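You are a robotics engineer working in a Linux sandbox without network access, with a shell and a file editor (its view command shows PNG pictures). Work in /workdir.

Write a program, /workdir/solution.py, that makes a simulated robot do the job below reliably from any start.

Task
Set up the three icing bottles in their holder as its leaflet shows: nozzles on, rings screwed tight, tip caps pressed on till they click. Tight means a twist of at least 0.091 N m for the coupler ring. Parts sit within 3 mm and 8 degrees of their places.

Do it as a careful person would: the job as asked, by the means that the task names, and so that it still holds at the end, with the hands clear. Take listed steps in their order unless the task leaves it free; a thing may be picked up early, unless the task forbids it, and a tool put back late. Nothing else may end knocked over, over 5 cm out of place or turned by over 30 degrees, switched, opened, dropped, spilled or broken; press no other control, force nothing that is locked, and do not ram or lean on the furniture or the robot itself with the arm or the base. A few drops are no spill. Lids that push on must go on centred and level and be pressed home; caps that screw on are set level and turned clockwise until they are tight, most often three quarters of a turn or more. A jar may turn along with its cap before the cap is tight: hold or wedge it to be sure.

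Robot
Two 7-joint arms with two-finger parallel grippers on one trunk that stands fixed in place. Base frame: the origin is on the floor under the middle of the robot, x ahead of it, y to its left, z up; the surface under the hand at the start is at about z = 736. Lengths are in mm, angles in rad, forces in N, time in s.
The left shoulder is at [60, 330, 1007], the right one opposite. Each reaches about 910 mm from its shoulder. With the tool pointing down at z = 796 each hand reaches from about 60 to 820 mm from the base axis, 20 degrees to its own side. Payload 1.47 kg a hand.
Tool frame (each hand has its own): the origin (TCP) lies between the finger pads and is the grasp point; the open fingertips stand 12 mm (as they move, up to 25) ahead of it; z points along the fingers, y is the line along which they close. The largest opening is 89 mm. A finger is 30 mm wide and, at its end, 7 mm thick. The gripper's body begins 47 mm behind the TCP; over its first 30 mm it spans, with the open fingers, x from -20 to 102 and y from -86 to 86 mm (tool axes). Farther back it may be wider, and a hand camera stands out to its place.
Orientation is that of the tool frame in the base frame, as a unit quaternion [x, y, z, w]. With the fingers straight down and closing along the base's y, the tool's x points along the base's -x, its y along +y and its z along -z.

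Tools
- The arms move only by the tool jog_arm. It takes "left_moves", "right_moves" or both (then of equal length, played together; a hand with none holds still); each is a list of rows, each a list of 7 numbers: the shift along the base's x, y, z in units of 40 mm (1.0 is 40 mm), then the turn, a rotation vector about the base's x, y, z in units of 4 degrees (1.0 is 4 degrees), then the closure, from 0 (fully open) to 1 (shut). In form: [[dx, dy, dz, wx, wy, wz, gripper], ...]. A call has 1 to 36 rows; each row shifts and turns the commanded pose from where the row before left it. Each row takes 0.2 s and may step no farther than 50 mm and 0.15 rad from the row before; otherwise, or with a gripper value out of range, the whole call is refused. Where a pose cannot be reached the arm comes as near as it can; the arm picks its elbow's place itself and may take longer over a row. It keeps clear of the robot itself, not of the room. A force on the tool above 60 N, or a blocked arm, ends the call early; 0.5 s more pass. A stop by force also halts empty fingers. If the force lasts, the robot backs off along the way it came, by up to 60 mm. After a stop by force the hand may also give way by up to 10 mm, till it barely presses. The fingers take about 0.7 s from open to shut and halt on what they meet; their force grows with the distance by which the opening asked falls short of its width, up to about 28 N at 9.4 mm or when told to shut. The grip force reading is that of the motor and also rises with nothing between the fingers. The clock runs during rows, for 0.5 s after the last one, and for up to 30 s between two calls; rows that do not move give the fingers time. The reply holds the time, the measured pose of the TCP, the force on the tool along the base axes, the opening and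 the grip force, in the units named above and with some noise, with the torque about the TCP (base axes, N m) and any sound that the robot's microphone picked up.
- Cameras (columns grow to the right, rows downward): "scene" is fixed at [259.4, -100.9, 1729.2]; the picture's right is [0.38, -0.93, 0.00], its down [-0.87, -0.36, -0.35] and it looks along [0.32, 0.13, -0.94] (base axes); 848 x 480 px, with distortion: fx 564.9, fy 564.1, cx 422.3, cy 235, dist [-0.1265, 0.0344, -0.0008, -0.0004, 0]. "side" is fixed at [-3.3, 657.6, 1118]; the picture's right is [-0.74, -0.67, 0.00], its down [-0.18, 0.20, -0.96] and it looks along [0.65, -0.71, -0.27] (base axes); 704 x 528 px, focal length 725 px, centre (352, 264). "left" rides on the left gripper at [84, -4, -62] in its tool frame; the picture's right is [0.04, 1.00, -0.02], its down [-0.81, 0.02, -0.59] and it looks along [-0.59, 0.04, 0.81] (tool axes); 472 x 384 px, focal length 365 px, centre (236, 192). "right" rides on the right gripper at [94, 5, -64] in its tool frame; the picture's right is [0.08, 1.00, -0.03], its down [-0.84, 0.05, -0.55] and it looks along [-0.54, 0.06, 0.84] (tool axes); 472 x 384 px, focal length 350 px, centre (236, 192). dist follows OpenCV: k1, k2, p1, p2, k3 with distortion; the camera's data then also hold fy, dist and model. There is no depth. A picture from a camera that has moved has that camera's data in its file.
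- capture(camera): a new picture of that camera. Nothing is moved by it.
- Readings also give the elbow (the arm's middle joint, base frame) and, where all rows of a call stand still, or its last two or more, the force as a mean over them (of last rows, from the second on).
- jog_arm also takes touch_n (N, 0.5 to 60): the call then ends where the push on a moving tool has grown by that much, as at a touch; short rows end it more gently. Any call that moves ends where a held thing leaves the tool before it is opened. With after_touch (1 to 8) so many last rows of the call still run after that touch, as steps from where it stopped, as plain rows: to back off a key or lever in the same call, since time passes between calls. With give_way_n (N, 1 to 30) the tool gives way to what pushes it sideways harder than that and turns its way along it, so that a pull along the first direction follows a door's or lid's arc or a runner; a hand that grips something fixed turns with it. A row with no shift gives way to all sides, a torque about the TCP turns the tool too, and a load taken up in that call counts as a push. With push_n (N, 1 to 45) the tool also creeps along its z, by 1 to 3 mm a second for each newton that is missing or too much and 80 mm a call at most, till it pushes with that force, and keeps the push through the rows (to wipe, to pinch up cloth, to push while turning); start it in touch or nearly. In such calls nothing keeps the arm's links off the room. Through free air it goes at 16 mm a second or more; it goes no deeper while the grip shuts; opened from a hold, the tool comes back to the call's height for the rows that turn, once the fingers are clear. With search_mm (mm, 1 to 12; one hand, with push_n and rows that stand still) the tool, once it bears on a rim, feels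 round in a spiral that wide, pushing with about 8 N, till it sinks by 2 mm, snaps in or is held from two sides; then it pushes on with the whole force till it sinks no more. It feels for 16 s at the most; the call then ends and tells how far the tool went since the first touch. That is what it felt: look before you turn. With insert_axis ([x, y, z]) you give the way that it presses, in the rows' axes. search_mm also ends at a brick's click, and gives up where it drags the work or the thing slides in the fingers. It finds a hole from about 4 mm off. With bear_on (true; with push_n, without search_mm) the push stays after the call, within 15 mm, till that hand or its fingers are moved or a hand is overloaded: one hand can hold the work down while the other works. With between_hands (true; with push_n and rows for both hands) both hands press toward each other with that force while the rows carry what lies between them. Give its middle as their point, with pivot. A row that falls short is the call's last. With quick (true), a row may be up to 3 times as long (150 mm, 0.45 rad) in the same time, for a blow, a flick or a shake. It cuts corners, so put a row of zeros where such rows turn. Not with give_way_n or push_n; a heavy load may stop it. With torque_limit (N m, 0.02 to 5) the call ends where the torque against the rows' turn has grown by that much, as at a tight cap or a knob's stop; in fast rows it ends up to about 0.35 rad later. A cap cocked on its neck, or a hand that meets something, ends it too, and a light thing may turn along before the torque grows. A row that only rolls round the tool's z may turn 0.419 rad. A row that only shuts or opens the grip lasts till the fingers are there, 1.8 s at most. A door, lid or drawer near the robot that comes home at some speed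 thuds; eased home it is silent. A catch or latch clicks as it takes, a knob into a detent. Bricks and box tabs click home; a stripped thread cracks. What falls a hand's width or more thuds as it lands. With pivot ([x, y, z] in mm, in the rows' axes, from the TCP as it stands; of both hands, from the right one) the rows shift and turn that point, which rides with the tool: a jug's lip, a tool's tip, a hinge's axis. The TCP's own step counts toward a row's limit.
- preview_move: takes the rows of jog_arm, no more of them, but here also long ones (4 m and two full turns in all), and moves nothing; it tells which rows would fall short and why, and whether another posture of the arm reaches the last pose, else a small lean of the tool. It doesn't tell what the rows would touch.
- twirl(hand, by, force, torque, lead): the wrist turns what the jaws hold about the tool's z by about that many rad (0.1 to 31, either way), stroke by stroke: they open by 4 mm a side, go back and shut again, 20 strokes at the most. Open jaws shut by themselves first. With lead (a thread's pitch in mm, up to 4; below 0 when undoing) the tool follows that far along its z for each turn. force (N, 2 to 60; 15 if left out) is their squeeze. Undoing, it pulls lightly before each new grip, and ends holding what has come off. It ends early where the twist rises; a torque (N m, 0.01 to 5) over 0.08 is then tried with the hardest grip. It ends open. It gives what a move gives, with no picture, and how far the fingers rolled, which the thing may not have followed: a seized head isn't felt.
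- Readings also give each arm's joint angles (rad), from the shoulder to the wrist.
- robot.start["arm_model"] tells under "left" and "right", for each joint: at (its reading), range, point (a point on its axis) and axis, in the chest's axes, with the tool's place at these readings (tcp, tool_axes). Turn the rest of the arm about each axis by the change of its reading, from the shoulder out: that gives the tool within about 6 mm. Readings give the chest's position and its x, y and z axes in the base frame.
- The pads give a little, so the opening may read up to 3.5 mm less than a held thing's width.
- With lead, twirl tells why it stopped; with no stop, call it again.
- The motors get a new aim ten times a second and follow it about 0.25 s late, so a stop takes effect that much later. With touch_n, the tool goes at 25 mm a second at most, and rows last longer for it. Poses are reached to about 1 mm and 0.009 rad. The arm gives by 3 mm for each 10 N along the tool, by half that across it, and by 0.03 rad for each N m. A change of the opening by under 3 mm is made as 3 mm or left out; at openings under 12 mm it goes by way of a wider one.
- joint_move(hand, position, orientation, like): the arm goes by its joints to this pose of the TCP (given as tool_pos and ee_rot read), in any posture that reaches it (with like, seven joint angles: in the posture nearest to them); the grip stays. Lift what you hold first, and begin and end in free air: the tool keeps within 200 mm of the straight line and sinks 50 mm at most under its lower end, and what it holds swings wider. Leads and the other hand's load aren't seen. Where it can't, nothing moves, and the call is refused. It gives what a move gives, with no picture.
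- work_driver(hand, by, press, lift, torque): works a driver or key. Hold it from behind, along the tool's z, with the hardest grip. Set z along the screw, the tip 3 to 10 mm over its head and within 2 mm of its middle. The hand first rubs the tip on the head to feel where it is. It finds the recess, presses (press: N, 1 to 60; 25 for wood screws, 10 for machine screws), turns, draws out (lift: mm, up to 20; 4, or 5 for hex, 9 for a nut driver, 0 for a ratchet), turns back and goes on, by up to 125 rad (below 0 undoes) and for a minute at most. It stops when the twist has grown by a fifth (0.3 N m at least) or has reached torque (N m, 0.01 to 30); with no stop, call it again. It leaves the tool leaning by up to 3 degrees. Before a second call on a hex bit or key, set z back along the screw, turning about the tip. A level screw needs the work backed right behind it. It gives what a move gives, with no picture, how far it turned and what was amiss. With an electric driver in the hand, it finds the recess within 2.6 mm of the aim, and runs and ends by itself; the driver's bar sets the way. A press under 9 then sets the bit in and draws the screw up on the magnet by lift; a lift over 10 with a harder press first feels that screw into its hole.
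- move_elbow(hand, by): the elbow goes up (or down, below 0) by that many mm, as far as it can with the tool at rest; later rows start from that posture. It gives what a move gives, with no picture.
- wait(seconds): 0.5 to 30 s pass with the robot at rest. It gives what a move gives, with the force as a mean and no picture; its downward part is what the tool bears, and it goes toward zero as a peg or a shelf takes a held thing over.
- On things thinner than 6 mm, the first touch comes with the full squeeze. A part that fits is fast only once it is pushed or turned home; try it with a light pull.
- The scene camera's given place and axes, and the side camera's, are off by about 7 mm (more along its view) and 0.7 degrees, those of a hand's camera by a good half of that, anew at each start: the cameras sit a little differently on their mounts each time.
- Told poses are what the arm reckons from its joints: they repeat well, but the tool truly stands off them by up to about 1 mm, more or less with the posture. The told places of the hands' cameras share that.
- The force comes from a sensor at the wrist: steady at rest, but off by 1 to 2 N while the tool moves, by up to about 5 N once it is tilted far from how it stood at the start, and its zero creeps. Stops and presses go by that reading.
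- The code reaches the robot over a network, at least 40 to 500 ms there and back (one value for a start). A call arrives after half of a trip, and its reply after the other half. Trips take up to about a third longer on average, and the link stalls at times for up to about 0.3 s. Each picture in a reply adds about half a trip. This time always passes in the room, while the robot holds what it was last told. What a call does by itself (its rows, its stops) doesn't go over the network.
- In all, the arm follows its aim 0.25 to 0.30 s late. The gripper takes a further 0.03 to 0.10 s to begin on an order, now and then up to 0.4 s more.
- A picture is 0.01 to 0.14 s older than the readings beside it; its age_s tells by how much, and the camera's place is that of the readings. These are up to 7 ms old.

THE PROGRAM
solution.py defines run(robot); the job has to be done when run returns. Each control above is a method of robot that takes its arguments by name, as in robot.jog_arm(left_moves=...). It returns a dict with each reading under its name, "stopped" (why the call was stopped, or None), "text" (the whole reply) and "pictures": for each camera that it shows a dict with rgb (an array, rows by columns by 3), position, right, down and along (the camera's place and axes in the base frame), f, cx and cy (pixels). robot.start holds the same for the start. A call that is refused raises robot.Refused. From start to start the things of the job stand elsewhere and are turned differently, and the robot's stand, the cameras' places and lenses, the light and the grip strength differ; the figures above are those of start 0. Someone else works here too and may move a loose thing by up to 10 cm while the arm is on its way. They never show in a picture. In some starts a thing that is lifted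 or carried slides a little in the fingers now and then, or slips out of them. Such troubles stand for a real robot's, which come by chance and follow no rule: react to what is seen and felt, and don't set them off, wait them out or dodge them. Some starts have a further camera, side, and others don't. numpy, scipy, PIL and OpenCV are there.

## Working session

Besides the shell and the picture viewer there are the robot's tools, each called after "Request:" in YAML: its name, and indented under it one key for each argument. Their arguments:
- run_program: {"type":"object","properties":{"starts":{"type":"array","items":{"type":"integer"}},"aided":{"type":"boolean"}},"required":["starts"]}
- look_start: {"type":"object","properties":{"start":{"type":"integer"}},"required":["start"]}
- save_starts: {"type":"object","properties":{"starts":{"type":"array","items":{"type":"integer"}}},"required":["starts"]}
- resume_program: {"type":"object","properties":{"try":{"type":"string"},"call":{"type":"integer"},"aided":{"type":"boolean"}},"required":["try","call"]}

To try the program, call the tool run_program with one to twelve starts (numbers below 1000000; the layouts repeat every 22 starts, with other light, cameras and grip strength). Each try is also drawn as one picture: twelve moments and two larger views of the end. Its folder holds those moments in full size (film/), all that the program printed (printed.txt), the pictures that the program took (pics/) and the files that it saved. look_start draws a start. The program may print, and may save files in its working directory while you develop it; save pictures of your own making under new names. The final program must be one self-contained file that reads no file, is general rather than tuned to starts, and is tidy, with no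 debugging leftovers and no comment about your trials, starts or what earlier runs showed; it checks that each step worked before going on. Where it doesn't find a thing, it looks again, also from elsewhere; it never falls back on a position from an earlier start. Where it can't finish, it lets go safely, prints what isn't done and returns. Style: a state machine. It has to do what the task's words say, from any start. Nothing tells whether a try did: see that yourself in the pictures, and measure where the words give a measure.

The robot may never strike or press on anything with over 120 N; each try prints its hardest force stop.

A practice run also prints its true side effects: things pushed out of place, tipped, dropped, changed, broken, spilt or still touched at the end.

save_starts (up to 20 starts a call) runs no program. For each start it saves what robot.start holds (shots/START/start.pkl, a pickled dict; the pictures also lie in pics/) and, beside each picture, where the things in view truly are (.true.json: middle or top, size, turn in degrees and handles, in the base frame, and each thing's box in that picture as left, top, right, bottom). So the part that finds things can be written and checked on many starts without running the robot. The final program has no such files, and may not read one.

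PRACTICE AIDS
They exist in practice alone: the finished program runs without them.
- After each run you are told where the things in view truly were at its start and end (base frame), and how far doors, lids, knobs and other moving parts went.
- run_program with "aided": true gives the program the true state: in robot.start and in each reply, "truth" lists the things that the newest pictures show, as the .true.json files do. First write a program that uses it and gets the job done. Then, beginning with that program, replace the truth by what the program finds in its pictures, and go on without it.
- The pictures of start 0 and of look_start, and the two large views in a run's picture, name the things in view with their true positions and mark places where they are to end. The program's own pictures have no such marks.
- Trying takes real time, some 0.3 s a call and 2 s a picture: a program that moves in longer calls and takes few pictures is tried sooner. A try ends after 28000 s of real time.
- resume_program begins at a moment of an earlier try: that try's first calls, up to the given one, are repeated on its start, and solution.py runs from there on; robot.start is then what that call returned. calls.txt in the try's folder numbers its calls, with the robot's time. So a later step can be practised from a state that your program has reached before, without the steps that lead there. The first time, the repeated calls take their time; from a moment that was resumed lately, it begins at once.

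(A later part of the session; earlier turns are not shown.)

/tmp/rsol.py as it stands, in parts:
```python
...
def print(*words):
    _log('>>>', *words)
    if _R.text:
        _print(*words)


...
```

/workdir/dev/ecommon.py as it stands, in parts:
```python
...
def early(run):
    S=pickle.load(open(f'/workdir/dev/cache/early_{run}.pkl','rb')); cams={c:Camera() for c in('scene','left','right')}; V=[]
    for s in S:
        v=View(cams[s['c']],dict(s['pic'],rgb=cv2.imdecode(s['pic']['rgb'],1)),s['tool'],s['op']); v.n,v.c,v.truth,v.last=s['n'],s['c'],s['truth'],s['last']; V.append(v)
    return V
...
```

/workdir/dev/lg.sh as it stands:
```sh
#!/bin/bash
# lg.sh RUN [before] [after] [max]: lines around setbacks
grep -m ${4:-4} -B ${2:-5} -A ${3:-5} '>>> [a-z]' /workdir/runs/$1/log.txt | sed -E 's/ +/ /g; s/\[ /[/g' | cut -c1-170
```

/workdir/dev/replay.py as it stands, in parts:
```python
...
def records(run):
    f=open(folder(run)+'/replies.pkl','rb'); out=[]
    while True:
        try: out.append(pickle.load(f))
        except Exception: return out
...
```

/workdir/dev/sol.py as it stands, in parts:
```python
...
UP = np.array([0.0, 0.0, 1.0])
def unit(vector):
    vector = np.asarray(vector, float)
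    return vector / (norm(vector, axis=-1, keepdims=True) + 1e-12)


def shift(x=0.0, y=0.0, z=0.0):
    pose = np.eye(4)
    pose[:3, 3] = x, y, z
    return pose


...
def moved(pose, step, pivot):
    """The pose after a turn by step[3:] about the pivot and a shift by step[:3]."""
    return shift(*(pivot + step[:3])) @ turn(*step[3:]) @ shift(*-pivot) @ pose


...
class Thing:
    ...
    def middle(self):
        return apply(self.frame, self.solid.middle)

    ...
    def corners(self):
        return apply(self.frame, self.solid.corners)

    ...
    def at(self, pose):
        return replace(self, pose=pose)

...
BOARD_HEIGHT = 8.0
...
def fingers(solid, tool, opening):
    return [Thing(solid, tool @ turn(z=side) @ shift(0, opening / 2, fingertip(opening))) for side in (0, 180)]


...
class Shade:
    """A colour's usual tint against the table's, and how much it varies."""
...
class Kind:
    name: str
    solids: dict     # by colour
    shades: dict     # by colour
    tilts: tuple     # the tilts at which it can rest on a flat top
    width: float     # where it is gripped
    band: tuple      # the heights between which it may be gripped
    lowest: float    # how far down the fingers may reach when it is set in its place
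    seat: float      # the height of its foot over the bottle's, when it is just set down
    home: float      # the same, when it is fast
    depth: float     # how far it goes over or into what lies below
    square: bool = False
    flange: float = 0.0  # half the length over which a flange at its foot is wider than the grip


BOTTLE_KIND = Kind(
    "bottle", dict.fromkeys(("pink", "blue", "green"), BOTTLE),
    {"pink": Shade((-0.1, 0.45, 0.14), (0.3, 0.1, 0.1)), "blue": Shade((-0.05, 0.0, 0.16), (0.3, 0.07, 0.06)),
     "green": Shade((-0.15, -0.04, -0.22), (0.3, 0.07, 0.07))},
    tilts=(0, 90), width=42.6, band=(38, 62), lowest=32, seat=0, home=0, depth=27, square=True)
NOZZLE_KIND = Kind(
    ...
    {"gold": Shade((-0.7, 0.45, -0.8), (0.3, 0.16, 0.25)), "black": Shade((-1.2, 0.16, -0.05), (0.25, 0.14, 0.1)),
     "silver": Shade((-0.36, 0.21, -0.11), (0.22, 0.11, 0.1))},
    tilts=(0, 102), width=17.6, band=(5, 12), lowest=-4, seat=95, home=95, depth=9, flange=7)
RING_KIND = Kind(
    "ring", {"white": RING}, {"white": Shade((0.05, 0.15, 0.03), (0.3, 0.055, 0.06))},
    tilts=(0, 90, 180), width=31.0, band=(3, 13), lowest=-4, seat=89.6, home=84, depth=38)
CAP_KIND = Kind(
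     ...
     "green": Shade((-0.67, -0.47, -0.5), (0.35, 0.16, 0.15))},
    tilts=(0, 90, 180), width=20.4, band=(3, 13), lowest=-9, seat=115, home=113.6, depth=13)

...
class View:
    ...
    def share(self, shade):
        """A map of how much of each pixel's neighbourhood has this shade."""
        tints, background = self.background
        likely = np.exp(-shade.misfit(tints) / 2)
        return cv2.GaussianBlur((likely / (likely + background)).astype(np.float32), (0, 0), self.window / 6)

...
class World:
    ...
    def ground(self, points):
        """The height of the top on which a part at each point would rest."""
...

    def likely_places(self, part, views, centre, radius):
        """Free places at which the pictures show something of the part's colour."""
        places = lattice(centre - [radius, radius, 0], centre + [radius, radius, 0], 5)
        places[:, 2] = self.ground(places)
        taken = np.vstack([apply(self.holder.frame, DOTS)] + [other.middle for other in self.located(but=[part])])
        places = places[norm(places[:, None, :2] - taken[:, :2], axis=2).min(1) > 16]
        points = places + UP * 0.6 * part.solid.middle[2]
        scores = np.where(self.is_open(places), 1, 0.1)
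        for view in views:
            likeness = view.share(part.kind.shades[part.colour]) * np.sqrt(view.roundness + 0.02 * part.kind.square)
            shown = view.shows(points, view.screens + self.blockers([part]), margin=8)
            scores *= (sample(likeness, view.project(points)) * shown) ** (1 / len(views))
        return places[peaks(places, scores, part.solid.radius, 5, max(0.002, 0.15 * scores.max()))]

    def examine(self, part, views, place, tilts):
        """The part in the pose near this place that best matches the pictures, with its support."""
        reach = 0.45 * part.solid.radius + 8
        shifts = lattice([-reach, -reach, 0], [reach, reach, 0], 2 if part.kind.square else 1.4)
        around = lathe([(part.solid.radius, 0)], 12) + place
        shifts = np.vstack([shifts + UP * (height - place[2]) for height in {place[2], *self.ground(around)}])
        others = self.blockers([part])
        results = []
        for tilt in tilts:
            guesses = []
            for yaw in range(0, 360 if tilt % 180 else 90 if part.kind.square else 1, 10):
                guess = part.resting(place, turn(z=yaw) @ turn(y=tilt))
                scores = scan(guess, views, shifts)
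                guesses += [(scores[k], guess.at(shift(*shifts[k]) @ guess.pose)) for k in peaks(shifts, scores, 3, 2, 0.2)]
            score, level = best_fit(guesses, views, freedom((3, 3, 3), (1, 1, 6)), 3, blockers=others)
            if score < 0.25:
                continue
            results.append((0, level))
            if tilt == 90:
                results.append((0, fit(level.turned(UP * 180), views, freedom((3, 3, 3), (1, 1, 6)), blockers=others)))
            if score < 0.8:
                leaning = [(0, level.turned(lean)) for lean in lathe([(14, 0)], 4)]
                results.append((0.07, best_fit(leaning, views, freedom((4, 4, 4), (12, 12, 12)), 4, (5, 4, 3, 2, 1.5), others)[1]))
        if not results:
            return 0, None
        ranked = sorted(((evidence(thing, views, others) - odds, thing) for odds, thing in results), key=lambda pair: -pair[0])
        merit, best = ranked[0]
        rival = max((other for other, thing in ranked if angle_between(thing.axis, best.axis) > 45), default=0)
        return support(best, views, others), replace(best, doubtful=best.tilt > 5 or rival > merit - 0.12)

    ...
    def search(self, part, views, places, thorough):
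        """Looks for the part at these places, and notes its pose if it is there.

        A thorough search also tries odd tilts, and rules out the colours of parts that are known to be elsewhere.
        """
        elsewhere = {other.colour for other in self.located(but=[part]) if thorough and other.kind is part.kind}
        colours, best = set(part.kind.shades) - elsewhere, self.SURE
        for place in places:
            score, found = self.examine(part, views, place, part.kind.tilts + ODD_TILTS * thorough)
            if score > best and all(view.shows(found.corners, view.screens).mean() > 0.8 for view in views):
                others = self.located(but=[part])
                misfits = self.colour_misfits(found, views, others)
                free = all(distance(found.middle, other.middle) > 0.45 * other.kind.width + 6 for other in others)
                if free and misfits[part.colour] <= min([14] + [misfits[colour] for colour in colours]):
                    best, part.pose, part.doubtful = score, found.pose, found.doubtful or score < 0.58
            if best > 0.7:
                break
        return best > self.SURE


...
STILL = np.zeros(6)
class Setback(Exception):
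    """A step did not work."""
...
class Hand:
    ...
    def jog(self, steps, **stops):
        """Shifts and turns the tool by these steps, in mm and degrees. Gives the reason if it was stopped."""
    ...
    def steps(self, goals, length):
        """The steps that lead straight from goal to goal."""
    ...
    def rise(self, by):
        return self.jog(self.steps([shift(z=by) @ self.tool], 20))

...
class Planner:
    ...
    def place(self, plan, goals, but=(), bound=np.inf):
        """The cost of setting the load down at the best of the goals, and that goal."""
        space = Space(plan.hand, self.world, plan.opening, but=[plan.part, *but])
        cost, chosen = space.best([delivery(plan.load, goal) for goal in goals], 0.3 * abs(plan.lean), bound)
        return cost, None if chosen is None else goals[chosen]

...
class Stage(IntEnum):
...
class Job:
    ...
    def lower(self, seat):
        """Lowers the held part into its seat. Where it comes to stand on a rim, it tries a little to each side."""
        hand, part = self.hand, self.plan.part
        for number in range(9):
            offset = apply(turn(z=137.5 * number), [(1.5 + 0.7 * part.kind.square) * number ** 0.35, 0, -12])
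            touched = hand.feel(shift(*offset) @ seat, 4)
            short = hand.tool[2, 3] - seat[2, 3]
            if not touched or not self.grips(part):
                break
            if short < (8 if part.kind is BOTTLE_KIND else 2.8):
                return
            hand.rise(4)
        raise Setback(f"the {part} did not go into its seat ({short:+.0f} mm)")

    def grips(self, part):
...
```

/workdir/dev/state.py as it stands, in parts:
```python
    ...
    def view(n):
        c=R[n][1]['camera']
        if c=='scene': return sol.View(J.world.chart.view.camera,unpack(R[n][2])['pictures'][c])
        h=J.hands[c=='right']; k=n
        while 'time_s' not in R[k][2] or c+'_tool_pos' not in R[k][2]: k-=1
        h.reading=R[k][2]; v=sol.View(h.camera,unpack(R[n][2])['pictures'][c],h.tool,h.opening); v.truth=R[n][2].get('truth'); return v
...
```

```bash
cd /workdir/dev; cat > /tmp/e.py <<'E'
import sys; sys.path.insert(0,'/workdir/dev'); import ed
ed.sub('25','''"silver": Shade((-0.36, 0.21, -0.11), (0.22, 0.11, 0.1))},''','''"silver": Shade((-0.4, 0.18, -0.12), (0.2, 0.12, 0.12))},''')
ed.sub('45','''        """Free places at which the pictures show something of the part's colour."""''','''        """Free places at which the pictures show something of the part's colour and size."""''',
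'''            likeness = view.share(part.kind.shades[part.colour]) * np.sqrt(view.roundness + 0.02 * part.kind.square)
''','''            share = view.share(part.kind.shades[part.colour])
            likeness = share * np.sqrt(view.roundness + 0.02) if part.kind.square else (share + 0.2) * view.roundness
''','part.solid.radius, 5, max(0.002, 0.15','part.solid.radius, 6, max(0.002, 0.15',
'''        shifts = np.vstack([shifts + UP * (height - place[2]) for height in {place[2], *self.ground(around)}])
''','''        heights = {self.table, self.table + BOARD_HEIGHT, place[2], *self.ground(around)}
        shifts = np.vstack([shifts + UP * (height - place[2]) for height in heights])
''',
'''    def likely_places(self''','''    def settled(self, part):
        """The part, raised or lowered onto the top on which it nearly rests."""
        gaps = part.corners[:, 2].min() - np.append(self.ground(part.middle[None]), [self.table, self.table + BOARD_HEIGHT])
        gap = gaps[np.argmin(abs(gaps) + [0, 3, 3])]
        return part.at(shift(z=-gap) @ part.pose) if abs(gap) < 5.5 else part

    def likely_places(self''',
'''best, part.pose, part.doubtful = score, found.pose, found.doubtful or score < 0.58''','''best, part.pose, part.doubtful = score, self.settled(found).pose, found.doubtful or score < 0.58''')
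ed.sub('70','''            if short < (8 if part.kind is BOTTLE_KIND else 2.8):
                return
            hand.rise(4)
        raise Setback(f"the {part} did not go into its seat ({short:+.0f} mm)")
''','''            if part.kind is RING_KIND and 2.8 < short < part.kind.slack:
                self.wiggle(short - 1)
            if short < part.kind.slack:
                return
            hand.rise(4)
        raise Setback(f"the {part} did not go into its seat ({short:+.0f} mm)")

    def wiggle(self, depth):
        """Lowers the held ring by so much while twisting it to and fro, so that it slides past the nozzle's flange."""
        hand, axis = self.hand, (self.hand.tool @ self.plan.hold)[:3, 3]
        goals = [moved(hand.tool, np.array([0, 0, -depth * k / 10, 0, 0, 10 * np.sin(k * np.pi / 2)]), axis) for k in range(1, 11)]
        hand.jog(hand.steps(goals, 4) + [STILL], touch_n=5)
''')
ed.sub('25','''    depth: float     # how far it goes over or into what lies below
''','''    depth: float     # how far it goes over or into what lies below
    slack: float     # how far short of its seat it may seem to stop
''','depth=27, square','depth=27, slack=10, square','depth=9, flange','depth=9, slack=4.5, flange','depth=38)','depth=38, slack=9.5)','depth=13)','depth=13, slack=4.5)')
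E
python3 /tmp/e.py; python3 build.py debug; python3 t23.py | grep -v "s left \[\]$\|^zz" ; grep -n "cap" ../runs/017_start12/log.txt | sed -E 's/ +/ /g; s/\[ /[/g' | cut -c1-120 | sed -n 4,40p
```

```text
011_start0 1 8s left ['blue bottle', 'green bottle', 'pink bottle', 'green cap']
010_start3 3 11s left ['blue bottle', 'green bottle', 'pink bottle', 'blue cap', 'green cap', 'pink cap', 'white ring', 'white ring', 'white ring', 'black nozzle', 'gold nozzle', 'silver nozzle']
016_start11 7 19s left ['silver nozzle']
cap 50 [-0.28 -0.22 -0.6 ] [0.85 0.91 0.65] [4.37 2.11 1.67]
ring 51 [-0.28 -0.32 -0.45] [0.74 0.94 0.71] [3.   2.89 1.84]
nozzle 50 [-0.51 -0.21 -0.49] [0.82 0.81 0.64] [3.08 2.36 1.37]
bottle 48 [-0.29  0.04 -0.8 ] [0.47 0.6  0.66] [1.28 1.46 1.89]
218:[866 #448] TAKE blue cap right lean 24 cost 18 socket 0 
219:[881 #454] track blue cap 0.84 by [0.3 -0.2 -0. -0. 0. -0. ] err [-0.7 1.4 -0.9] tilt 0/0
220:[886 #456] track blue cap 0.95 by [0.2 -0.5 -0.1 0. -0. 0. ] err [-0.6 0.9 -1. ] tilt 0/0
232:[918 #474] track blue cap 0.91 by [0.3 0.3 -0. 0. 0.3 -0. ] err [-0.2 -0.1 -0.3] tilt 0/0
233:[918 #474] TAKE green cap right lean 12 cost 12 socket 1 
234:[924 #477] track green cap 0.97 by [0.7 -0.9 -0. 0. 0. -0. ] err [0. -0.1 -0.5] tilt 0/0
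235:[928 #479] track green cap 0.91 by [0.3 0.1 -0.1 -0. -0. 0.1] err [0.3 0. -0.6] tilt 0/0
241:[948 #490] >>> put_on: the green cap did not go into its seat (-13 mm)
248:[959 #497] >>> put_on: the green cap did not go into its seat (-12 mm)
257:[1019 #530] found green cap 0.61 err [-2.4 7.3 -15.7] tilt 25/0 doubtful
260:[1045 #541] >>> study: the green cap is not where it seemed to be
266:[1088 #563] found green cap 0.61 err [-2.7 6.6 -15. ] tilt 25/0 doubtful
269:[1113 #574] >>> study: the green cap is not where it seemed to be
273:[1127 #581] found green cap 0.52 err [3.8 3.8 -13. ] tilt 3/0 doubtful
275:[1148 #592] >>> study: the green cap is not where it seemed to be
281:[1192 #614] found green cap 0.59 err [4.9 -4.1 -16.2] tilt 65/0 doubtful
284:[1217 #625] >>> study: the green cap is not where it seemed to be
290:[1259 #647] found green cap 0.63 err [3.5 -3.1 -9.6] tilt 3/0 doubtful
293:[1284 #658] >>> study: the green cap is not where it seemed to be
299:[1327 #680] found green cap 0.61 err [4.9 -4.1 -17.1] tilt 65/0 doubtful
302:[1353 #691] >>> study: the green cap is not where it seemed to be
306:[1367 #698] found green cap 0.51 err [-0.6 -6.2 -11.7] tilt 3/0 doubtful
308:[1388 #709] >>> study: the green cap is not where it seemed to be
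314:[1431 #731] found green cap 0.59 err [3.4 -2.9 -9.3] tilt 2/0 doubtful
317:[1456 #743] >>> study: the green cap is not where it seemed to be
323:[1502 #766] found green cap 0.68 err [6. -4.5 -15.8] tilt 25/0 doubtful
326:[1526 #777] >>> study: the green cap is not where it seemed to be
332:[1569 #799] found green cap 0.59 err [4.9 -4. -17.2] tilt 65/0 doubtful
335:[1594 #810] >>> study: the green cap is not where it seemed to be
341:[1637 #832] found green cap 0.58 err [4.8 -3.9 -16.9] tilt 65/0 doubtful
344:[1662 #843] >>> study: the green cap is not where it seemed to be
350:[1705 #865] found green cap 0.57 err [5.1 -4.1 -17.4] tilt 65/0 doubtful
353:[1729 #876] >>> study: the green cap is not where it seemed to be
359:[1772 #898] found green cap 0.61 err [4.9 -3.9 -17.1] tilt 65/0 doubtful
362:[1796 #909] >>> study: the green cap is not where it seemed to be
368:[1839 #931] found green cap 0.59 err [4.9 -4.3 -17.2] tilt 65/0 doubtful
371:[1864 #942] >>> study: the green cap is not where it seemed to be
```

```bash
cd /workdir/dev; cat > /tmp/e.py <<'E'
import sys; sys.path.insert(0,'/workdir/dev'); import ed
ed.sub('45','''    def settled(self, part):
        """The part, raised or lowered onto the top on which it nearly rests."""''','''    def settled(self, part, views):
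        """The part, shifted along the line of sight onto the top on which it nearly rests."""''',
'''        gap = gaps[np.argmin(abs(gaps) + [0, 3, 3])]
        return part.at(shift(z=-gap) @ part.pose) if abs(gap) < 5.5 else part''','''        gap, sight = gaps[np.argmin(abs(gaps) + [0, 3, 3])], sum(unit(part.middle - view.eye) for view in views)
        return part.at(shift(*-gap * sight / sight[2]) @ part.pose) if abs(gap) < 5.5 else part''','self.settled(found)','self.settled(found, views)')
ed.sub('25','''    doubtful: bool = False  # whether it needs a closer look to tell how it lies
''','''    doubtful: bool = False  # whether it needs a closer look to tell how it lies
    searches: int = 10      # how often it will still be looked for
''')
ed.sub('70','''        self.clues, self.given_up = [], []
''','''        self.clues = []                # the places at which parts were lost
''','self.given_up.append(part)','part.searches = 0','part.pose is None and part not in self.given_up','part.pose is None and part.searches > 0',
'''        self.clues.append(part.middle)
        part.pose = None
''','''        self.clues.append(part.middle)
        part.pose, part.searches = None, part.searches - 1
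''','(30 if self.sockets else 5)','(40 if self.sockets else 5)',
'''        hand.rise(70)
        return self.choose
''','''        hand.rise(70)
        return self.check if plan.setbacks and self.socket.stage == Stage.RING else self.choose
''')
E
python3 /tmp/e.py; python3 build.py debug; python3 t23.py 013_start2 017_start14
```

```text
013_start2 [silver nozzle err [-2.8 -1.1  1. ] tilt 0/0] 5 24s left []
017_start14 [white ring err [-1.  -3.2 -1.3] tilt 0/0] [white ring err [-0.2 -2.7 -1.3] tilt 0/0] 6 12s left []
bottle 6 [-0.32 -0.06 -0.58] [0.46 0.8  0.92] [1.07 1.15 1.52]
cap 6 [-0.98 -1.54 -0.18] [1.03 0.62 0.71] [2.4  2.32 0.9 ]
ring 6 [-1.09 -1.82 -0.09] [0.84 0.93 1.22] [2.17 3.23 1.33]
nozzle 6 [-1.26 -1.36 -0.18] [0.86 0.49 1.15] [2.81 2.   1.35]
```

Request:
run_program:
  starts: [12,33,20,24,27,30,32,37]
  aided: true

```text
start 12: the program ran to its end; ended at 855 s after 425 calls; force stops 0; side effects: none; picture: runs/019_start12/film.png
truly, at the start (base frame, mm): bottle holder middle [638.0, 25.0, 758.0], turned -163.0 degrees; blue icing bottle middle [784.0, 230.0, 801.0], turned -50.0 degrees; star nozzle middle [700.0, -142.0, 757.0], turned -99.0 degrees; green icing bottle middle [703.0, 355.0, 801.0], turned 171.0 degrees; writing nozzle middle [683.0, -209.0, 765.0], turned -8.0 degrees; pink icing bottle middle [835.0, 328.0, 801.0], turned -155.0 degrees; leaf nozzle middle [563.0, -301.0, 765.0], turned 116.0 degrees; coupler ring middle [566.0, -337.0, 756.0], turned 84.0 degrees; blue tip cap middle [727.0, -362.0, 750.0], turned -51.0 degrees; coupler ring middle [719.0, -240.0, 756.0], turned 173.0 degrees; green tip cap middle [781.0, -174.0, 750.0], turned -160.0 degrees; coupler ring middle [671.0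, -278.0, 756.0], turned 75.0 degrees; pink tip cap middle [731.0, -296.0, 758.0], turned 18.0 degrees; nozzle board middle [643.0, -257.0, 745.0], turned -85.0 degrees; tea towel middle [478.0, -533.0, 761.0], its own corners [[613.0, -540.0, 742.0], [550.0, -481.0, 742.0], [341.0, -566.0, 742.0], [444.0, -543.0, 768.0]], 21% lying open; bottle board middle [722.0, 296.0, 745.0], turned -111.0 degrees
truly, at the end (base frame, mm): bottle holder middle [639.0, 26.0, 758.0], turned -163.0 degrees; blue icing bottle middle [720.0, 43.0, 800.0], turned 16.0 degrees; star nozzle middle [720.0, 43.0, 858.0], turned -132.0 degrees; green icing bottle middle [641.0, 19.0, 800.0], turned -165.0 degrees; writing nozzle middle [640.0, 19.0, 858.0], turned 17.0 degrees; pink icing bottle middle [562.0, -5.0, 800.0], turned 106.0 degrees; leaf nozzle middle [563.0, -5.0, 858.0], turned -142.0 degrees; coupler ring middle [562.0, -5.0, 839.0], turned 20.0 degrees; blue tip cap middle [720.0, 43.0, 870.0], turned -14.0 degrees; coupler ring middle [720.0, 43.0, 839.0], turned 88.0 degrees; green tip cap middle [640.0, 19.0, 870.0], turned -169.0 degrees; coupler ring middle [641.0, 19.0, 839.0], turned -2.0 degrees; pink tip cap middle [563.0, -5.0, 870.0], turned 48.0 degrees; tea towel middle [478.0, -533.0, 761.0], its own corners [[613.0, -540.0, 742.0], [550.0, -481.0, 742.0], [341.0, -566.0, 742.0], [444.0, -543.0, 768.0]], 21% lying open
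take: the blue cap is not where it was
Done: the three bottles stand in the holder with their nozzles, tight rings and clicked caps.

start 33: the program ran to its end; ended at 986 s after 530 calls; force stops 0; side effects: none; picture: runs/019_start33/film.png
truly, at the start (base frame, mm): bottle holder middle [605.0, 76.0, 749.0], turned -9.0 degrees; blue icing bottle middle [617.0, 472.0, 781.0], turned -112.0 degrees; star nozzle middle [706.0, -232.0, 740.0], turned 88.0 degrees; green icing bottle middle [476.0, 321.0, 781.0], turned -160.0 degrees; writing nozzle middle [480.0, -117.0, 748.0], turned -105.0 degrees; pink icing bottle middle [792.0, 416.0, 753.0], turned -99.0 degrees; leaf nozzle middle [693.0, -84.0, 756.0], turned 96.0 degrees; coupler ring middle [506.0, -301.0, 741.0], turned -104.0 degrees; blue tip cap middle [630.0, -226.0, 750.0], turned 170.0 degrees; coupler ring middle [608.0, -134.0, 748.0], turned -97.0 degrees; green tip cap middle [521.0, -201.0, 750.0], turned 130.0 degrees; coupler ring middle [576.0, -218.0, 748.0], turned -147.0 degrees; pink tip cap middle [638.0, -274.0, 742.0], turned 58.0 degrees; nozzle board middle [597.0, -164.0, 737.0], turned -93.0 degrees; bottle board middle [623.0, 333.0, 738.0], turned -79.0 degrees; tea towel middle [441.0, -472.0, 754.0], its own corners [[575.0, -467.0, 734.0], [508.0, -414.0, 734.0], [308.0, -517.0, 734.0], [408.0, -486.0, 761.0]], 21% lying open
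truly, at the end (base frame, mm): bottle holder middle [605.0, 76.0, 749.0], turned -9.0 degrees; blue icing bottle middle [531.0, 95.0, 789.0], turned -99.0 degrees; star nozzle middle [531.0, 95.0, 843.0], turned 92.0 degrees; green icing bottle middle [606.0, 82.0, 789.0], turned 168.0 degrees; writing nozzle middle [606.0, 82.0, 843.0], turned -78.0 degrees; pink icing bottle middle [682.0, 70.0, 789.0], turned -99.0 degrees; leaf nozzle middle [682.0, 70.0, 843.0], turned 117.0 degrees; coupler ring middle [606.0, 82.0, 825.0], turned 93.0 degrees; blue tip cap middle [531.0, 95.0, 854.0], turned -159.0 degrees; coupler ring middle [531.0, 95.0, 825.0], turned 94.0 degrees; green tip cap middle [606.0, 82.0, 854.0], turned 157.0 degrees; coupler ring middle [682.0, 70.0, 825.0], turned 54.0 degrees; pink tip cap middle [682.0, 70.0, 854.0], turned 168.0 degrees; tea towel middle [441.0, -472.0, 754.0], its own corners [[575.0, -467.0, 734.0], [508.0, -414.0, 734.0], [308.0, -517.0, 734.0], [408.0, -486.0, 761.0]], 21% lying open; pink t-shirt middle [478.0, 699.0, 765.0], its own corners (two of the hem, then the upper outer ends) [[557.0, 700.0, 735.0], [485.0, 695.0, 735.0], [433.0, 799.0, 735.0], [529.0, 620.0, 735.0]], the middle of its top edge [395.0, 726.0, 738.0], 20% lying open; bottle board middle [623.0, 333.0, 738.0], turned -79.0 degrees
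Done: the three bottles stand in the holder with their nozzles, tight rings and clicked caps.

start 20: the program ran to its end; ended at 661 s after 387 calls; force stops 0; side effects: none; picture: runs/019_start20/film.png
truly, at the start (base frame, mm): bottle holder middle [644.0, -53.0, 762.0], turned 6.0 degrees; blue icing bottle middle [595.0, 259.0, 806.0], turned -114.0 degrees; star nozzle middle [735.0, -373.0, 769.0], turned 22.0 degrees; green icing bottle middle [713.0, 223.0, 806.0], turned 108.0 degrees; writing nozzle middle [749.0, -243.0, 769.0], turned 149.0 degrees; pink icing bottle middle [758.0, 156.0, 806.0], turned -70.0 degrees; leaf nozzle middle [688.0, -361.0, 769.0], turned 159.0 degrees; coupler ring middle [575.0, -283.0, 760.0], turned -130.0 degrees; blue tip cap middle [727.0, -326.0, 762.0], turned 41.0 degrees; coupler ring middle [664.0, -264.0, 760.0], turned -20.0 degrees; green tip cap middle [607.0, -173.0, 762.0], turned 92.0 degrees; coupler ring middle [644.0, -327.0, 760.0], turned -8.0 degrees; pink tip cap middle [614.0, -256.0, 762.0], turned 109.0 degrees; nozzle board middle [664.0, -276.0, 748.0], turned -106.0 degrees; tea towel middle [532.0, -601.0, 764.0], its own corners [[666.0, -593.0, 745.0], [597.0, -542.0, 745.0], [400.0, -649.0, 745.0], [499.0, -615.0, 772.0]], 21% lying open
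truly, at the end (base frame, mm): bottle holder middle [644.0, -53.0, 762.0], turned 5.0 degrees; blue icing bottle middle [557.0, -52.0, 807.0], turned -85.0 degrees; star nozzle middle [557.0, -52.0, 869.0], turned 52.0 degrees; green icing bottle middle [643.0, -45.0, 807.0], turned -177.0 degrees; writing nozzle middle [644.0, -45.0, 869.0], turned 159.0 degrees; pink icing bottle middle [731.0, -38.0, 807.0], turned -87.0 degrees; leaf nozzle middle [731.0, -37.0, 869.0], turned -176.0 degrees; coupler ring middle [643.0, -45.0, 848.0], turned 127.0 degrees; blue tip cap middle [557.0, -52.0, 881.0], turned 59.0 degrees; coupler ring middle [731.0, -38.0, 848.0], turned -122.0 degrees; green tip cap middle [644.0, -45.0, 881.0], turned 106.0 degrees; coupler ring middle [557.0, -52.0, 848.0], turned -98.0 degrees; pink tip cap middle [731.0, -37.0, 881.0], turned 112.0 degrees; pink t-shirt middle [547.0, 571.0, 776.0], its own corners (two of the hem, then the upper outer ends) [[626.0, 573.0, 745.0], [554.0, 567.0, 745.0], [500.0, 670.0, 745.0], [600.0, 492.0, 745.0]], the middle of its top edge [463.0, 596.0, 749.0], 20% lying open; tea towel middle [532.0, -601.0, 764.0], its own corners [[666.0, -593.0, 745.0], [597.0, -542.0, 745.0], [400.0, -649.0, 745.0], [499.0, -615.0, 772.0]], 21% lying open
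Done: the three bottles stand in the holder with their nozzles, tight rings and clicked caps.

start 24: the program ran to its end; ended at 858 s after 492 calls; force stops 0; side effects: none; picture: runs/019_start24/film.png
truly, at the start (base frame, mm): bottle holder middle [693.0, 21.0, 750.0], turned -142.0 degrees; blue icing bottle middle [720.0, 366.0, 794.0], turned -16.0 degrees; star nozzle middle [595.0, -342.0, 749.0], turned 33.0 degrees; green icing bottle middle [542.0, 370.0, 786.0], turned -20.0 degrees; writing nozzle middle [763.0, -215.0, 757.0], turned 27.0 degrees; pink icing bottle middle [752.0, 216.0, 794.0], turned 144.0 degrees; leaf nozzle middle [684.0, -154.0, 757.0], turned -11.0 degrees; coupler ring middle [732.0, -282.0, 748.0], turned 45.0 degrees; blue tip cap middle [597.0, -195.0, 750.0], turned 47.0 degrees; coupler ring middle [676.0, -223.0, 748.0], turned -85.0 degrees; green tip cap middle [728.0, -174.0, 750.0], turned -26.0 degrees; coupler ring middle [650.0, -292.0, 748.0], turned -152.0 degrees; pink tip cap middle [746.0, -387.0, 742.0], turned -121.0 degrees; nozzle board middle [653.0, -235.0, 736.0], turned -115.0 degrees; tea towel middle [465.0, -527.0, 752.0], its own corners [[599.0, -535.0, 733.0], [537.0, -475.0, 733.0], [328.0, -559.0, 733.0], [430.0, -537.0, 760.0]], 21% lying open; bottle board middle [722.0, 293.0, 736.0], turned -96.0 degrees
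truly, at the end (base frame, mm): bottle holder middle [694.0, 22.0, 750.0], turned -142.0 degrees; blue icing bottle middle [766.0, 68.0, 794.0], turned -54.0 degrees; star nozzle middle [767.0, 69.0, 855.0], turned 11.0 degrees; green icing bottle middle [698.0, 16.0, 794.0], turned 37.0 degrees; writing nozzle middle [698.0, 15.0, 855.0], turned 67.0 degrees; pink icing bottle middle [631.0, -37.0, 794.0], turned 128.0 degrees; leaf nozzle middle [631.0, -37.0, 855.0], turned -7.0 degrees; coupler ring middle [766.0, 68.0, 834.0], turned -77.0 degrees; blue tip cap middle [767.0, 69.0, 867.0], turned 39.0 degrees; coupler ring middle [698.0, 16.0, 834.0], turned 92.0 degrees; green tip cap middle [698.0, 15.0, 867.0], turned -19.0 degrees; coupler ring middle [631.0, -37.0, 834.0], turned 30.0 degrees; pink tip cap middle [631.0, -37.0, 867.0], turned 105.0 degrees; tea towel middle [465.0, -527.0, 752.0], its own corners [[599.0, -535.0, 733.0], [537.0, -475.0, 733.0], [328.0, -559.0, 733.0], [430.0, -537.0, 760.0]], 21% lying open
put_on: the right hand fell short of its goal
Done: the three bottles stand in the holder with their nozzles, tight rings and clicked caps.

start 27: the program ran to its end; ended at 803 s after 422 calls; force stops 0; side effects: none; picture: runs/019_start27/film.png
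truly, at the start (base frame, mm): bottle holder middle [618.0, 20.0, 748.0], turned 3.0 degrees; pink icing bottle middle [697.0, 347.0, 791.0], turned 18.0 degrees; star nozzle middle [568.0, -389.0, 747.0], turned -83.0 degrees; blue icing bottle middle [739.0, 292.0, 791.0], turned -132.0 degrees; writing nozzle middle [683.0, -310.0, 754.0], turned 13.0 degrees; green icing bottle middle [565.0, 369.0, 791.0], turned 29.0 degrees; leaf nozzle middle [723.0, -171.0, 754.0], turned 179.0 degrees; coupler ring middle [758.0, -273.0, 738.0], turned 165.0 degrees; pink tip cap middle [565.0, -279.0, 747.0], turned -159.0 degrees; coupler ring middle [560.0, -211.0, 746.0], turned 41.0 degrees; blue tip cap middle [584.0, -182.0, 747.0], turned -125.0 degrees; coupler ring middle [647.0, -260.0, 746.0], turned -109.0 degrees; green tip cap middle [708.0, -386.0, 740.0], turned 168.0 degrees; nozzle board middle [639.0, -255.0, 734.0], turned -84.0 degrees; tea towel middle [524.0, -598.0, 751.0], its own corners [[658.0, -584.0, 731.0], [587.0, -536.0, 731.0], [394.0, -652.0, 731.0], [492.0, -614.0, 758.0]], 21% lying open; bottle board middle [637.0, 295.0, 735.0], turned -90.0 degrees
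truly, at the end (base frame, mm): bottle holder middle [618.0, 20.0, 748.0], turned 3.0 degrees; pink icing bottle middle [534.0, 23.0, 791.0], turned 1.0 degrees; star nozzle middle [534.0, 24.0, 850.0], turned -46.0 degrees; blue icing bottle middle [617.0, 28.0, 791.0], turned -89.0 degrees; writing nozzle middle [617.0, 28.0, 850.0], turned 54.0 degrees; green icing bottle middle [701.0, 32.0, 791.0], turned 1.0 degrees; leaf nozzle middle [701.0, 32.0, 850.0], turned -170.0 degrees; coupler ring middle [701.0, 32.0, 830.0], turned -37.0 degrees; pink tip cap middle [534.0, 24.0, 861.0], turned -134.0 degrees; coupler ring middle [617.0, 28.0, 830.0], turned -176.0 degrees; blue tip cap middle [617.0, 28.0, 861.0], turned -109.0 degrees; coupler ring middle [534.0, 23.0, 830.0], turned 68.0 degrees; green tip cap middle [701.0, 32.0, 861.0], turned -167.0 degrees; pink t-shirt middle [484.0, 573.0, 762.0], its own corners (two of the hem, then the upper outer ends) [[563.0, 579.0, 732.0], [491.0, 570.0, 732.0], [433.0, 670.0, 731.0], [541.0, 497.0, 731.0]], the middle of its top edge [400.0, 594.0, 735.0], 20% lying open; tea towel middle [524.0, -598.0, 751.0], its own corners [[658.0, -584.0, 731.0], [587.0, -536.0, 731.0], [394.0, -652.0, 731.0], [492.0, -614.0, 758.0]], 21% lying open
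take: the white ring is not where it was
Done: the three bottles stand in the holder with their nozzles, tight rings and clicked caps.

start 30: the program ran to its end; ended at 710 s after 409 calls; force stops 0; side effects: none; picture: runs/019_start30/film.png
truly, at the start (base frame, mm): bottle holder middle [586.0, -50.0, 749.0], turned 138.0 degrees; green icing bottle middle [555.0, 130.0, 790.0], turned 48.0 degrees; star nozzle middle [566.0, -430.0, 756.0], turned 41.0 degrees; blue icing bottle middle [646.0, 219.0, 790.0], turned -52.0 degrees; writing nozzle middle [607.0, -343.0, 756.0], turned 145.0 degrees; pink icing bottle middle [721.0, 69.0, 790.0], turned 10.0 degrees; leaf nozzle middle [484.0, -421.0, 756.0], turned 1.0 degrees; coupler ring middle [492.0, -365.0, 747.0], turned -78.0 degrees; green tip cap middle [585.0, -246.0, 741.0], turned -111.0 degrees; coupler ring middle [697.0, -437.0, 739.0], turned -129.0 degrees; blue tip cap middle [637.0, -410.0, 749.0], turned 127.0 degrees; coupler ring middle [540.0, -249.0, 744.0], turned -176.0 degrees; pink tip cap middle [493.0, -288.0, 749.0], turned -17.0 degrees; nozzle board middle [576.0, -366.0, 736.0], turned -103.0 degrees; tea towel middle [419.0, -646.0, 752.0], its own corners [[554.0, -653.0, 733.0], [491.0, -594.0, 733.0], [283.0, -679.0, 733.0], [385.0, -657.0, 760.0]], 21% lying open; bottle board middle [659.0, 158.0, 736.0], turned -100.0 degrees
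truly, at the end (base frame, mm): bottle holder middle [587.0, -48.0, 749.0], turned 135.0 degrees; green icing bottle middle [640.0, -110.0, 790.0], turned 45.0 degrees; star nozzle middle [640.0, -109.0, 847.0], turned 71.0 degrees; blue icing bottle middle [583.0, -53.0, 790.0], turned -46.0 degrees; writing nozzle middle [582.0, -52.0, 847.0], turned 172.0 degrees; pink icing bottle middle [526.0, 4.0, 790.0], turned -46.0 degrees; leaf nozzle middle [525.0, 4.0, 847.0], turned 48.0 degrees; coupler ring middle [583.0, -53.0, 828.0], turned 129.0 degrees; green tip cap middle [640.0, -109.0, 858.0], turned 12.0 degrees; coupler ring middle [640.0, -110.0, 828.0], turned 79.0 degrees; blue tip cap middle [582.0, -52.0, 858.0], turned 154.0 degrees; coupler ring middle [526.0, 4.0, 828.0], turned -1.0 degrees; pink tip cap middle [525.0, 4.0, 858.0], turned 11.0 degrees; tea towel middle [419.0, -646.0, 752.0], its own corners [[554.0, -653.0, 733.0], [491.0, -594.0, 733.0], [283.0, -679.0, 733.0], [385.0, -657.0, 760.0]], 21% lying open; pink t-shirt middle [563.0, 517.0, 764.0], its own corners (two of the hem, then the upper outer ends) [[642.0, 511.0, 733.0], [569.0, 512.0, 733.0], [527.0, 621.0, 733.0], [607.0, 433.0, 733.0]], the middle of its top edge [483.0, 551.0, 737.0], 20% lying open; nozzle board middle [576.0, -366.0, 736.0], turned -103.0 degrees
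Done: the three bottles stand in the holder with their nozzles, tight rings and clicked caps.

start 32: the program ran to its end; ended at 806 s after 448 calls; force stops 0; side effects: none; picture: runs/019_start32/film.png
truly, at the start (base frame, mm): bottle holder middle [651.0, -28.0, 755.0], turned -20.0 degrees; pink icing bottle middle [711.0, 296.0, 796.0], turned -160.0 degrees; star nozzle middle [567.0, -321.0, 762.0], turned 101.0 degrees; blue icing bottle middle [827.0, 253.0, 796.0], turned 108.0 degrees; writing nozzle middle [661.0, -335.0, 762.0], turned -139.0 degrees; green icing bottle middle [696.0, 405.0, 788.0], turned -17.0 degrees; leaf nozzle middle [760.0, -177.0, 754.0], turned -100.0 degrees; coupler ring middle [537.0, -260.0, 754.0], turned 40.0 degrees; pink tip cap middle [589.0, -205.0, 756.0], turned 165.0 degrees; coupler ring middle [707.0, -155.0, 750.0], turned -109.0 degrees; blue tip cap middle [565.0, -175.0, 756.0], turned 57.0 degrees; coupler ring middle [611.0, -332.0, 754.0], turned -124.0 degrees; green tip cap middle [550.0, -194.0, 756.0], turned -146.0 degrees; nozzle board middle [611.0, -264.0, 743.0], turned -93.0 degrees; tea towel middle [446.0, -531.0, 759.0], its own corners [[580.0, -544.0, 739.0], [520.0, -482.0, 739.0], [308.0, -557.0, 739.0], [412.0, -540.0, 766.0]], 21% lying open; bottle board middle [721.0, 265.0, 742.0], turned -89.0 degrees
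truly, at the end (base frame, mm): bottle holder middle [651.0, -28.0, 755.0], turned -22.0 degrees; pink icing bottle middle [580.0, 8.0, 796.0], turned 156.0 degrees; star nozzle middle [581.0, 8.0, 852.0], turned 118.0 degrees; blue icing bottle middle [654.0, -22.0, 796.0], turned 67.0 degrees; writing nozzle middle [655.0, -22.0, 852.0], turned -118.0 degrees; green icing bottle middle [728.0, -51.0, 796.0], turned -24.0 degrees; leaf nozzle middle [728.0, -52.0, 852.0], turned -82.0 degrees; coupler ring middle [654.0, -22.0, 833.0], turned -107.0 degrees; pink tip cap middle [581.0, 8.0, 863.0], turned -168.0 degrees; coupler ring middle [580.0, 8.0, 833.0], turned 20.0 degrees; blue tip cap middle [655.0, -22.0, 863.0], turned 9.0 degrees; coupler ring middle [728.0, -51.0, 833.0], turned 82.0 degrees; green tip cap middle [728.0, -52.0, 863.0], turned -123.0 degrees; tea towel middle [446.0, -531.0, 759.0], its own corners [[580.0, -544.0, 739.0], [520.0, -482.0, 739.0], [308.0, -557.0, 739.0], [412.0, -540.0, 766.0]], 21% lying open; nozzle board middle [611.0, -264.0, 743.0], turned -93.0 degrees
take: the white ring is not where it was
Done: the three bottles stand in the holder with their nozzles, tight rings and clicked caps.

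start 37: the program ran to its end; ended at 658 s after 390 calls; force stops 0; side effects: none; picture: runs/019_start37/film.png
truly, at the start (base frame, mm): bottle holder middle [623.0, -38.0, 764.0], turned -168.0 degrees; pink icing bottle middle [749.0, 267.0, 806.0], turned -4.0 degrees; star nozzle middle [625.0, -259.0, 771.0], turned -25.0 degrees; green icing bottle middle [692.0, 380.0, 798.0], turned 99.0 degrees; writing nozzle middle [600.0, -337.0, 771.0], turned 51.0 degrees; blue icing bottle middle [785.0, 202.0, 806.0], turned -144.0 degrees; leaf nozzle middle [665.0, -313.0, 771.0], turned -148.0 degrees; coupler ring middle [662.0, -203.0, 763.0], turned 64.0 degrees; pink tip cap middle [756.0, -315.0, 756.0], turned -88.0 degrees; coupler ring middle [557.0, -253.0, 763.0], turned -149.0 degrees; green tip cap middle [698.0, -254.0, 764.0], turned -176.0 degrees; coupler ring middle [716.0, -374.0, 760.0], turned 73.0 degrees; blue tip cap middle [573.0, -193.0, 764.0], turned -84.0 degrees; nozzle board middle [635.0, -270.0, 751.0], turned -95.0 degrees; tea towel middle [448.0, -551.0, 767.0], its own corners [[581.0, -571.0, 747.0], [524.0, -506.0, 747.0], [309.0, -571.0, 747.0], [413.0, -558.0, 774.0]], 21% lying open; bottle board middle [727.0, 235.0, 751.0], turned -107.0 degrees
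truly, at the end (base frame, mm): bottle holder middle [625.0, -37.0, 764.0], turned -170.0 degrees; pink icing bottle middle [707.0, -29.0, 806.0], turned 9.0 degrees; star nozzle middle [707.0, -29.0, 864.0], turned 14.0 degrees; green icing bottle middle [626.0, -44.0, 806.0], turned 98.0 degrees; writing nozzle middle [627.0, -44.0, 864.0], turned 70.0 degrees; blue icing bottle middle [545.0, -58.0, 806.0], turned -170.0 degrees; leaf nozzle middle [545.0, -58.0, 864.0], turned -131.0 degrees; coupler ring middle [545.0, -58.0, 845.0], turned -125.0 degrees; pink tip cap middle [707.0, -29.0, 876.0], turned -91.0 degrees; coupler ring middle [707.0, -29.0, 845.0], turned 21.0 degrees; green tip cap middle [627.0, -44.0, 876.0], turned -155.0 degrees; coupler ring middle [626.0, -44.0, 845.0], turned -68.0 degrees; blue tip cap middle [545.0, -58.0, 876.0], turned -74.0 degrees; tea towel middle [448.0, -551.0, 767.0], its own corners [[581.0, -571.0, 747.0], [524.0, -506.0, 747.0], [309.0, -571.0, 747.0], [413.0, -558.0, 774.0]], 21% lying open
Done: the three bottles stand in the holder with their nozzles, tight rings and clicked caps.
```

```bash
cd /workdir/dev; ls ../runs/019_start24; ./lg.sh 019_start24 8 8 1; cat > tight.py <<'E'
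"""tight.py GLOB: per ring: total turn, and the twist (N m) that was still held after the last stroke, against the reading with open fingers."""
from replay import *; from scipy.spatial.transform import Rotation
for d in sorted(glob.glob(f'/workdir/runs/{sys.argv[1]}/replies.pkl')):
    R=[r for r in records(d.split('/')[3]) if not isinstance(r[2],str) and 'left_tool_pos' in r[2]]; out=[]; wig=0
    for k,(n,a,r) in enumerate(R):
        s='left' if 'left_moves' in a else 'right'
        if a.get('torque_limit')==0.18 and not any('torque_limit' in x[1] for x in R[k+1:k+5]):
            lean=np.degrees(np.arccos(-Rotation.from_quat(r[s+'_ee_rot']).as_matrix()[2,2]))
            out.append(f"{'stop' if r['stopped'] else 'run'} {r[s+'_moment'][2]-R[k+1][2][s+'_moment'][2]:.2f} lean {lean:.0f}")
        wig+= a.get('touch_n')==5 and a[s+'_moves'][0][6]==1 and len(a[s+'_moves'])==21
    print(d.split('/')[3],out,'wiggles',wig)
E
python3 tight.py '01[79]_*'
```

```text
calls.txt
film
film.png
log.txt
pics
printed.txt
replies.pkl
solution.py
[225 #125] track base 0.92 by [0.3 -0. -0. 0. 0. 0. ] err [0.2 0.1 -0.4] tilt 0/0
[229 #126] touch 4 left [-0.9 -0.4 -12.3] F [0.2 -0.7 0.2]
[233 #129] CHECK
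[233 #130] track green bottle 0.97 by [0.1 0.3 0. 0.3 -0.5 -0. ] err [-0.5 0.2 -0.6] tilt 1/0
[233 #130] TAKE gold nozzle right lean 35 cost 22 socket 0 
[250 #138] track gold nozzle 0.94 by [-0.2 -1. 0. -0. 0. 0. ] err [0.3 1.2 -0.4] tilt 0/0
[254 #140] track gold nozzle 0.72 by [0.4 -0.5 -0. 0. 0. 0. ] err [0.7 0.7 -0.4] tilt 0/0
[259 #144] PUT_ON
[266 #147] >>> put_on: the right hand fell short of its goal
[266 #147] RECOVER
[267 #148] PUT_ON
[273 #152] load 0.45 by [-1.5 -0.4 -0.3 -0. -1.7 -0. ] err [-0.2 0.4 -1.1] tilt 1/1 open 17.7
[273 #152] track blue bottle 0.95 by [-0.6 1.8 0. 0. 0. -0.1] err [-0.4 0.9 -0.6] tilt 0/0
[276 #154] load 0.90 by [-0.3 -0.1 -0. 0. -0.2 0. ] err [-0.5 0.3 -1.9] tilt 1/0 open 17.7
[276 #154] track blue bottle 0.89 by [0.5 -0.1 0. 0. 0. 0.3] err [0.1 0.8 -0.6] tilt 0/0
[279 #155] touch 4 left [0.1 -0.3 -11.2] F [0. 0.1 1. ]
[282 #158] CHECK
017_start12 ['stop 0.01 lean 12', 'stop 0.03 lean 0', 'stop -0.01 lean 1'] wiggles 0
017_start13 ['stop 0.07 lean 22', 'stop -0.02 lean 0', 'stop 0.00 lean 0'] wiggles 0
017_start14 ['stop 0.00 lean 0', 'stop 0.01 lean 1', 'stop 0.00 lean 0'] wiggles 0
017_start16 ['stop 0.03 lean 0', 'stop 0.07 lean 0', 'stop 0.00 lean 1'] wiggles 0
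017_start17 ['stop 0.14 lean 0', 'stop 0.09 lean 0', 'stop 0.06 lean 1'] wiggles 0
017_start20 ['stop 0.01 lean 0', 'stop 0.01 lean 0', 'stop -0.01 lean 12'] wiggles 0
017_start33 ['stop 0.18 lean 0', 'stop 0.01 lean 1'] wiggles 0
017_start7 ['stop 0.01 lean 0', 'stop 0.15 lean 0', 'stop 0.04 lean 1'] wiggles 0
019_start12 ['stop -0.01 lean 12', 'stop -0.01 lean 0', 'stop -0.02 lean 1'] wiggles 0
019_start20 ['stop 0.00 lean 12', 'stop 0.06 lean 0', 'stop 0.06 lean 0'] wiggles 0
019_start24 ['stop 0.01 lean 22', 'stop 0.05 lean 12', 'stop 0.00 lean 0'] wiggles 0
019_start27 ['stop 0.01 lean 12', 'stop 0.00 lean 1', 'stop 0.01 lean 1'] wiggles 0
019_start30 ['stop -0.01 lean 0', 'stop -0.01 lean 0', 'stop 0.08 lean 0'] wiggles 1
019_start32 ['stop 0.00 lean 1', 'stop -0.01 lean 12', 'stop -0.01 lean 0'] wiggles 2
019_start33 ['stop 0.00 lean 0', 'stop 0.04 lean 1', 'stop 0.13 lean 0'] wiggles 0
019_start37 ['stop 0.01 lean 11', 'stop 0.03 lean 0', 'stop 0.12 lean 0'] wiggles 0
```

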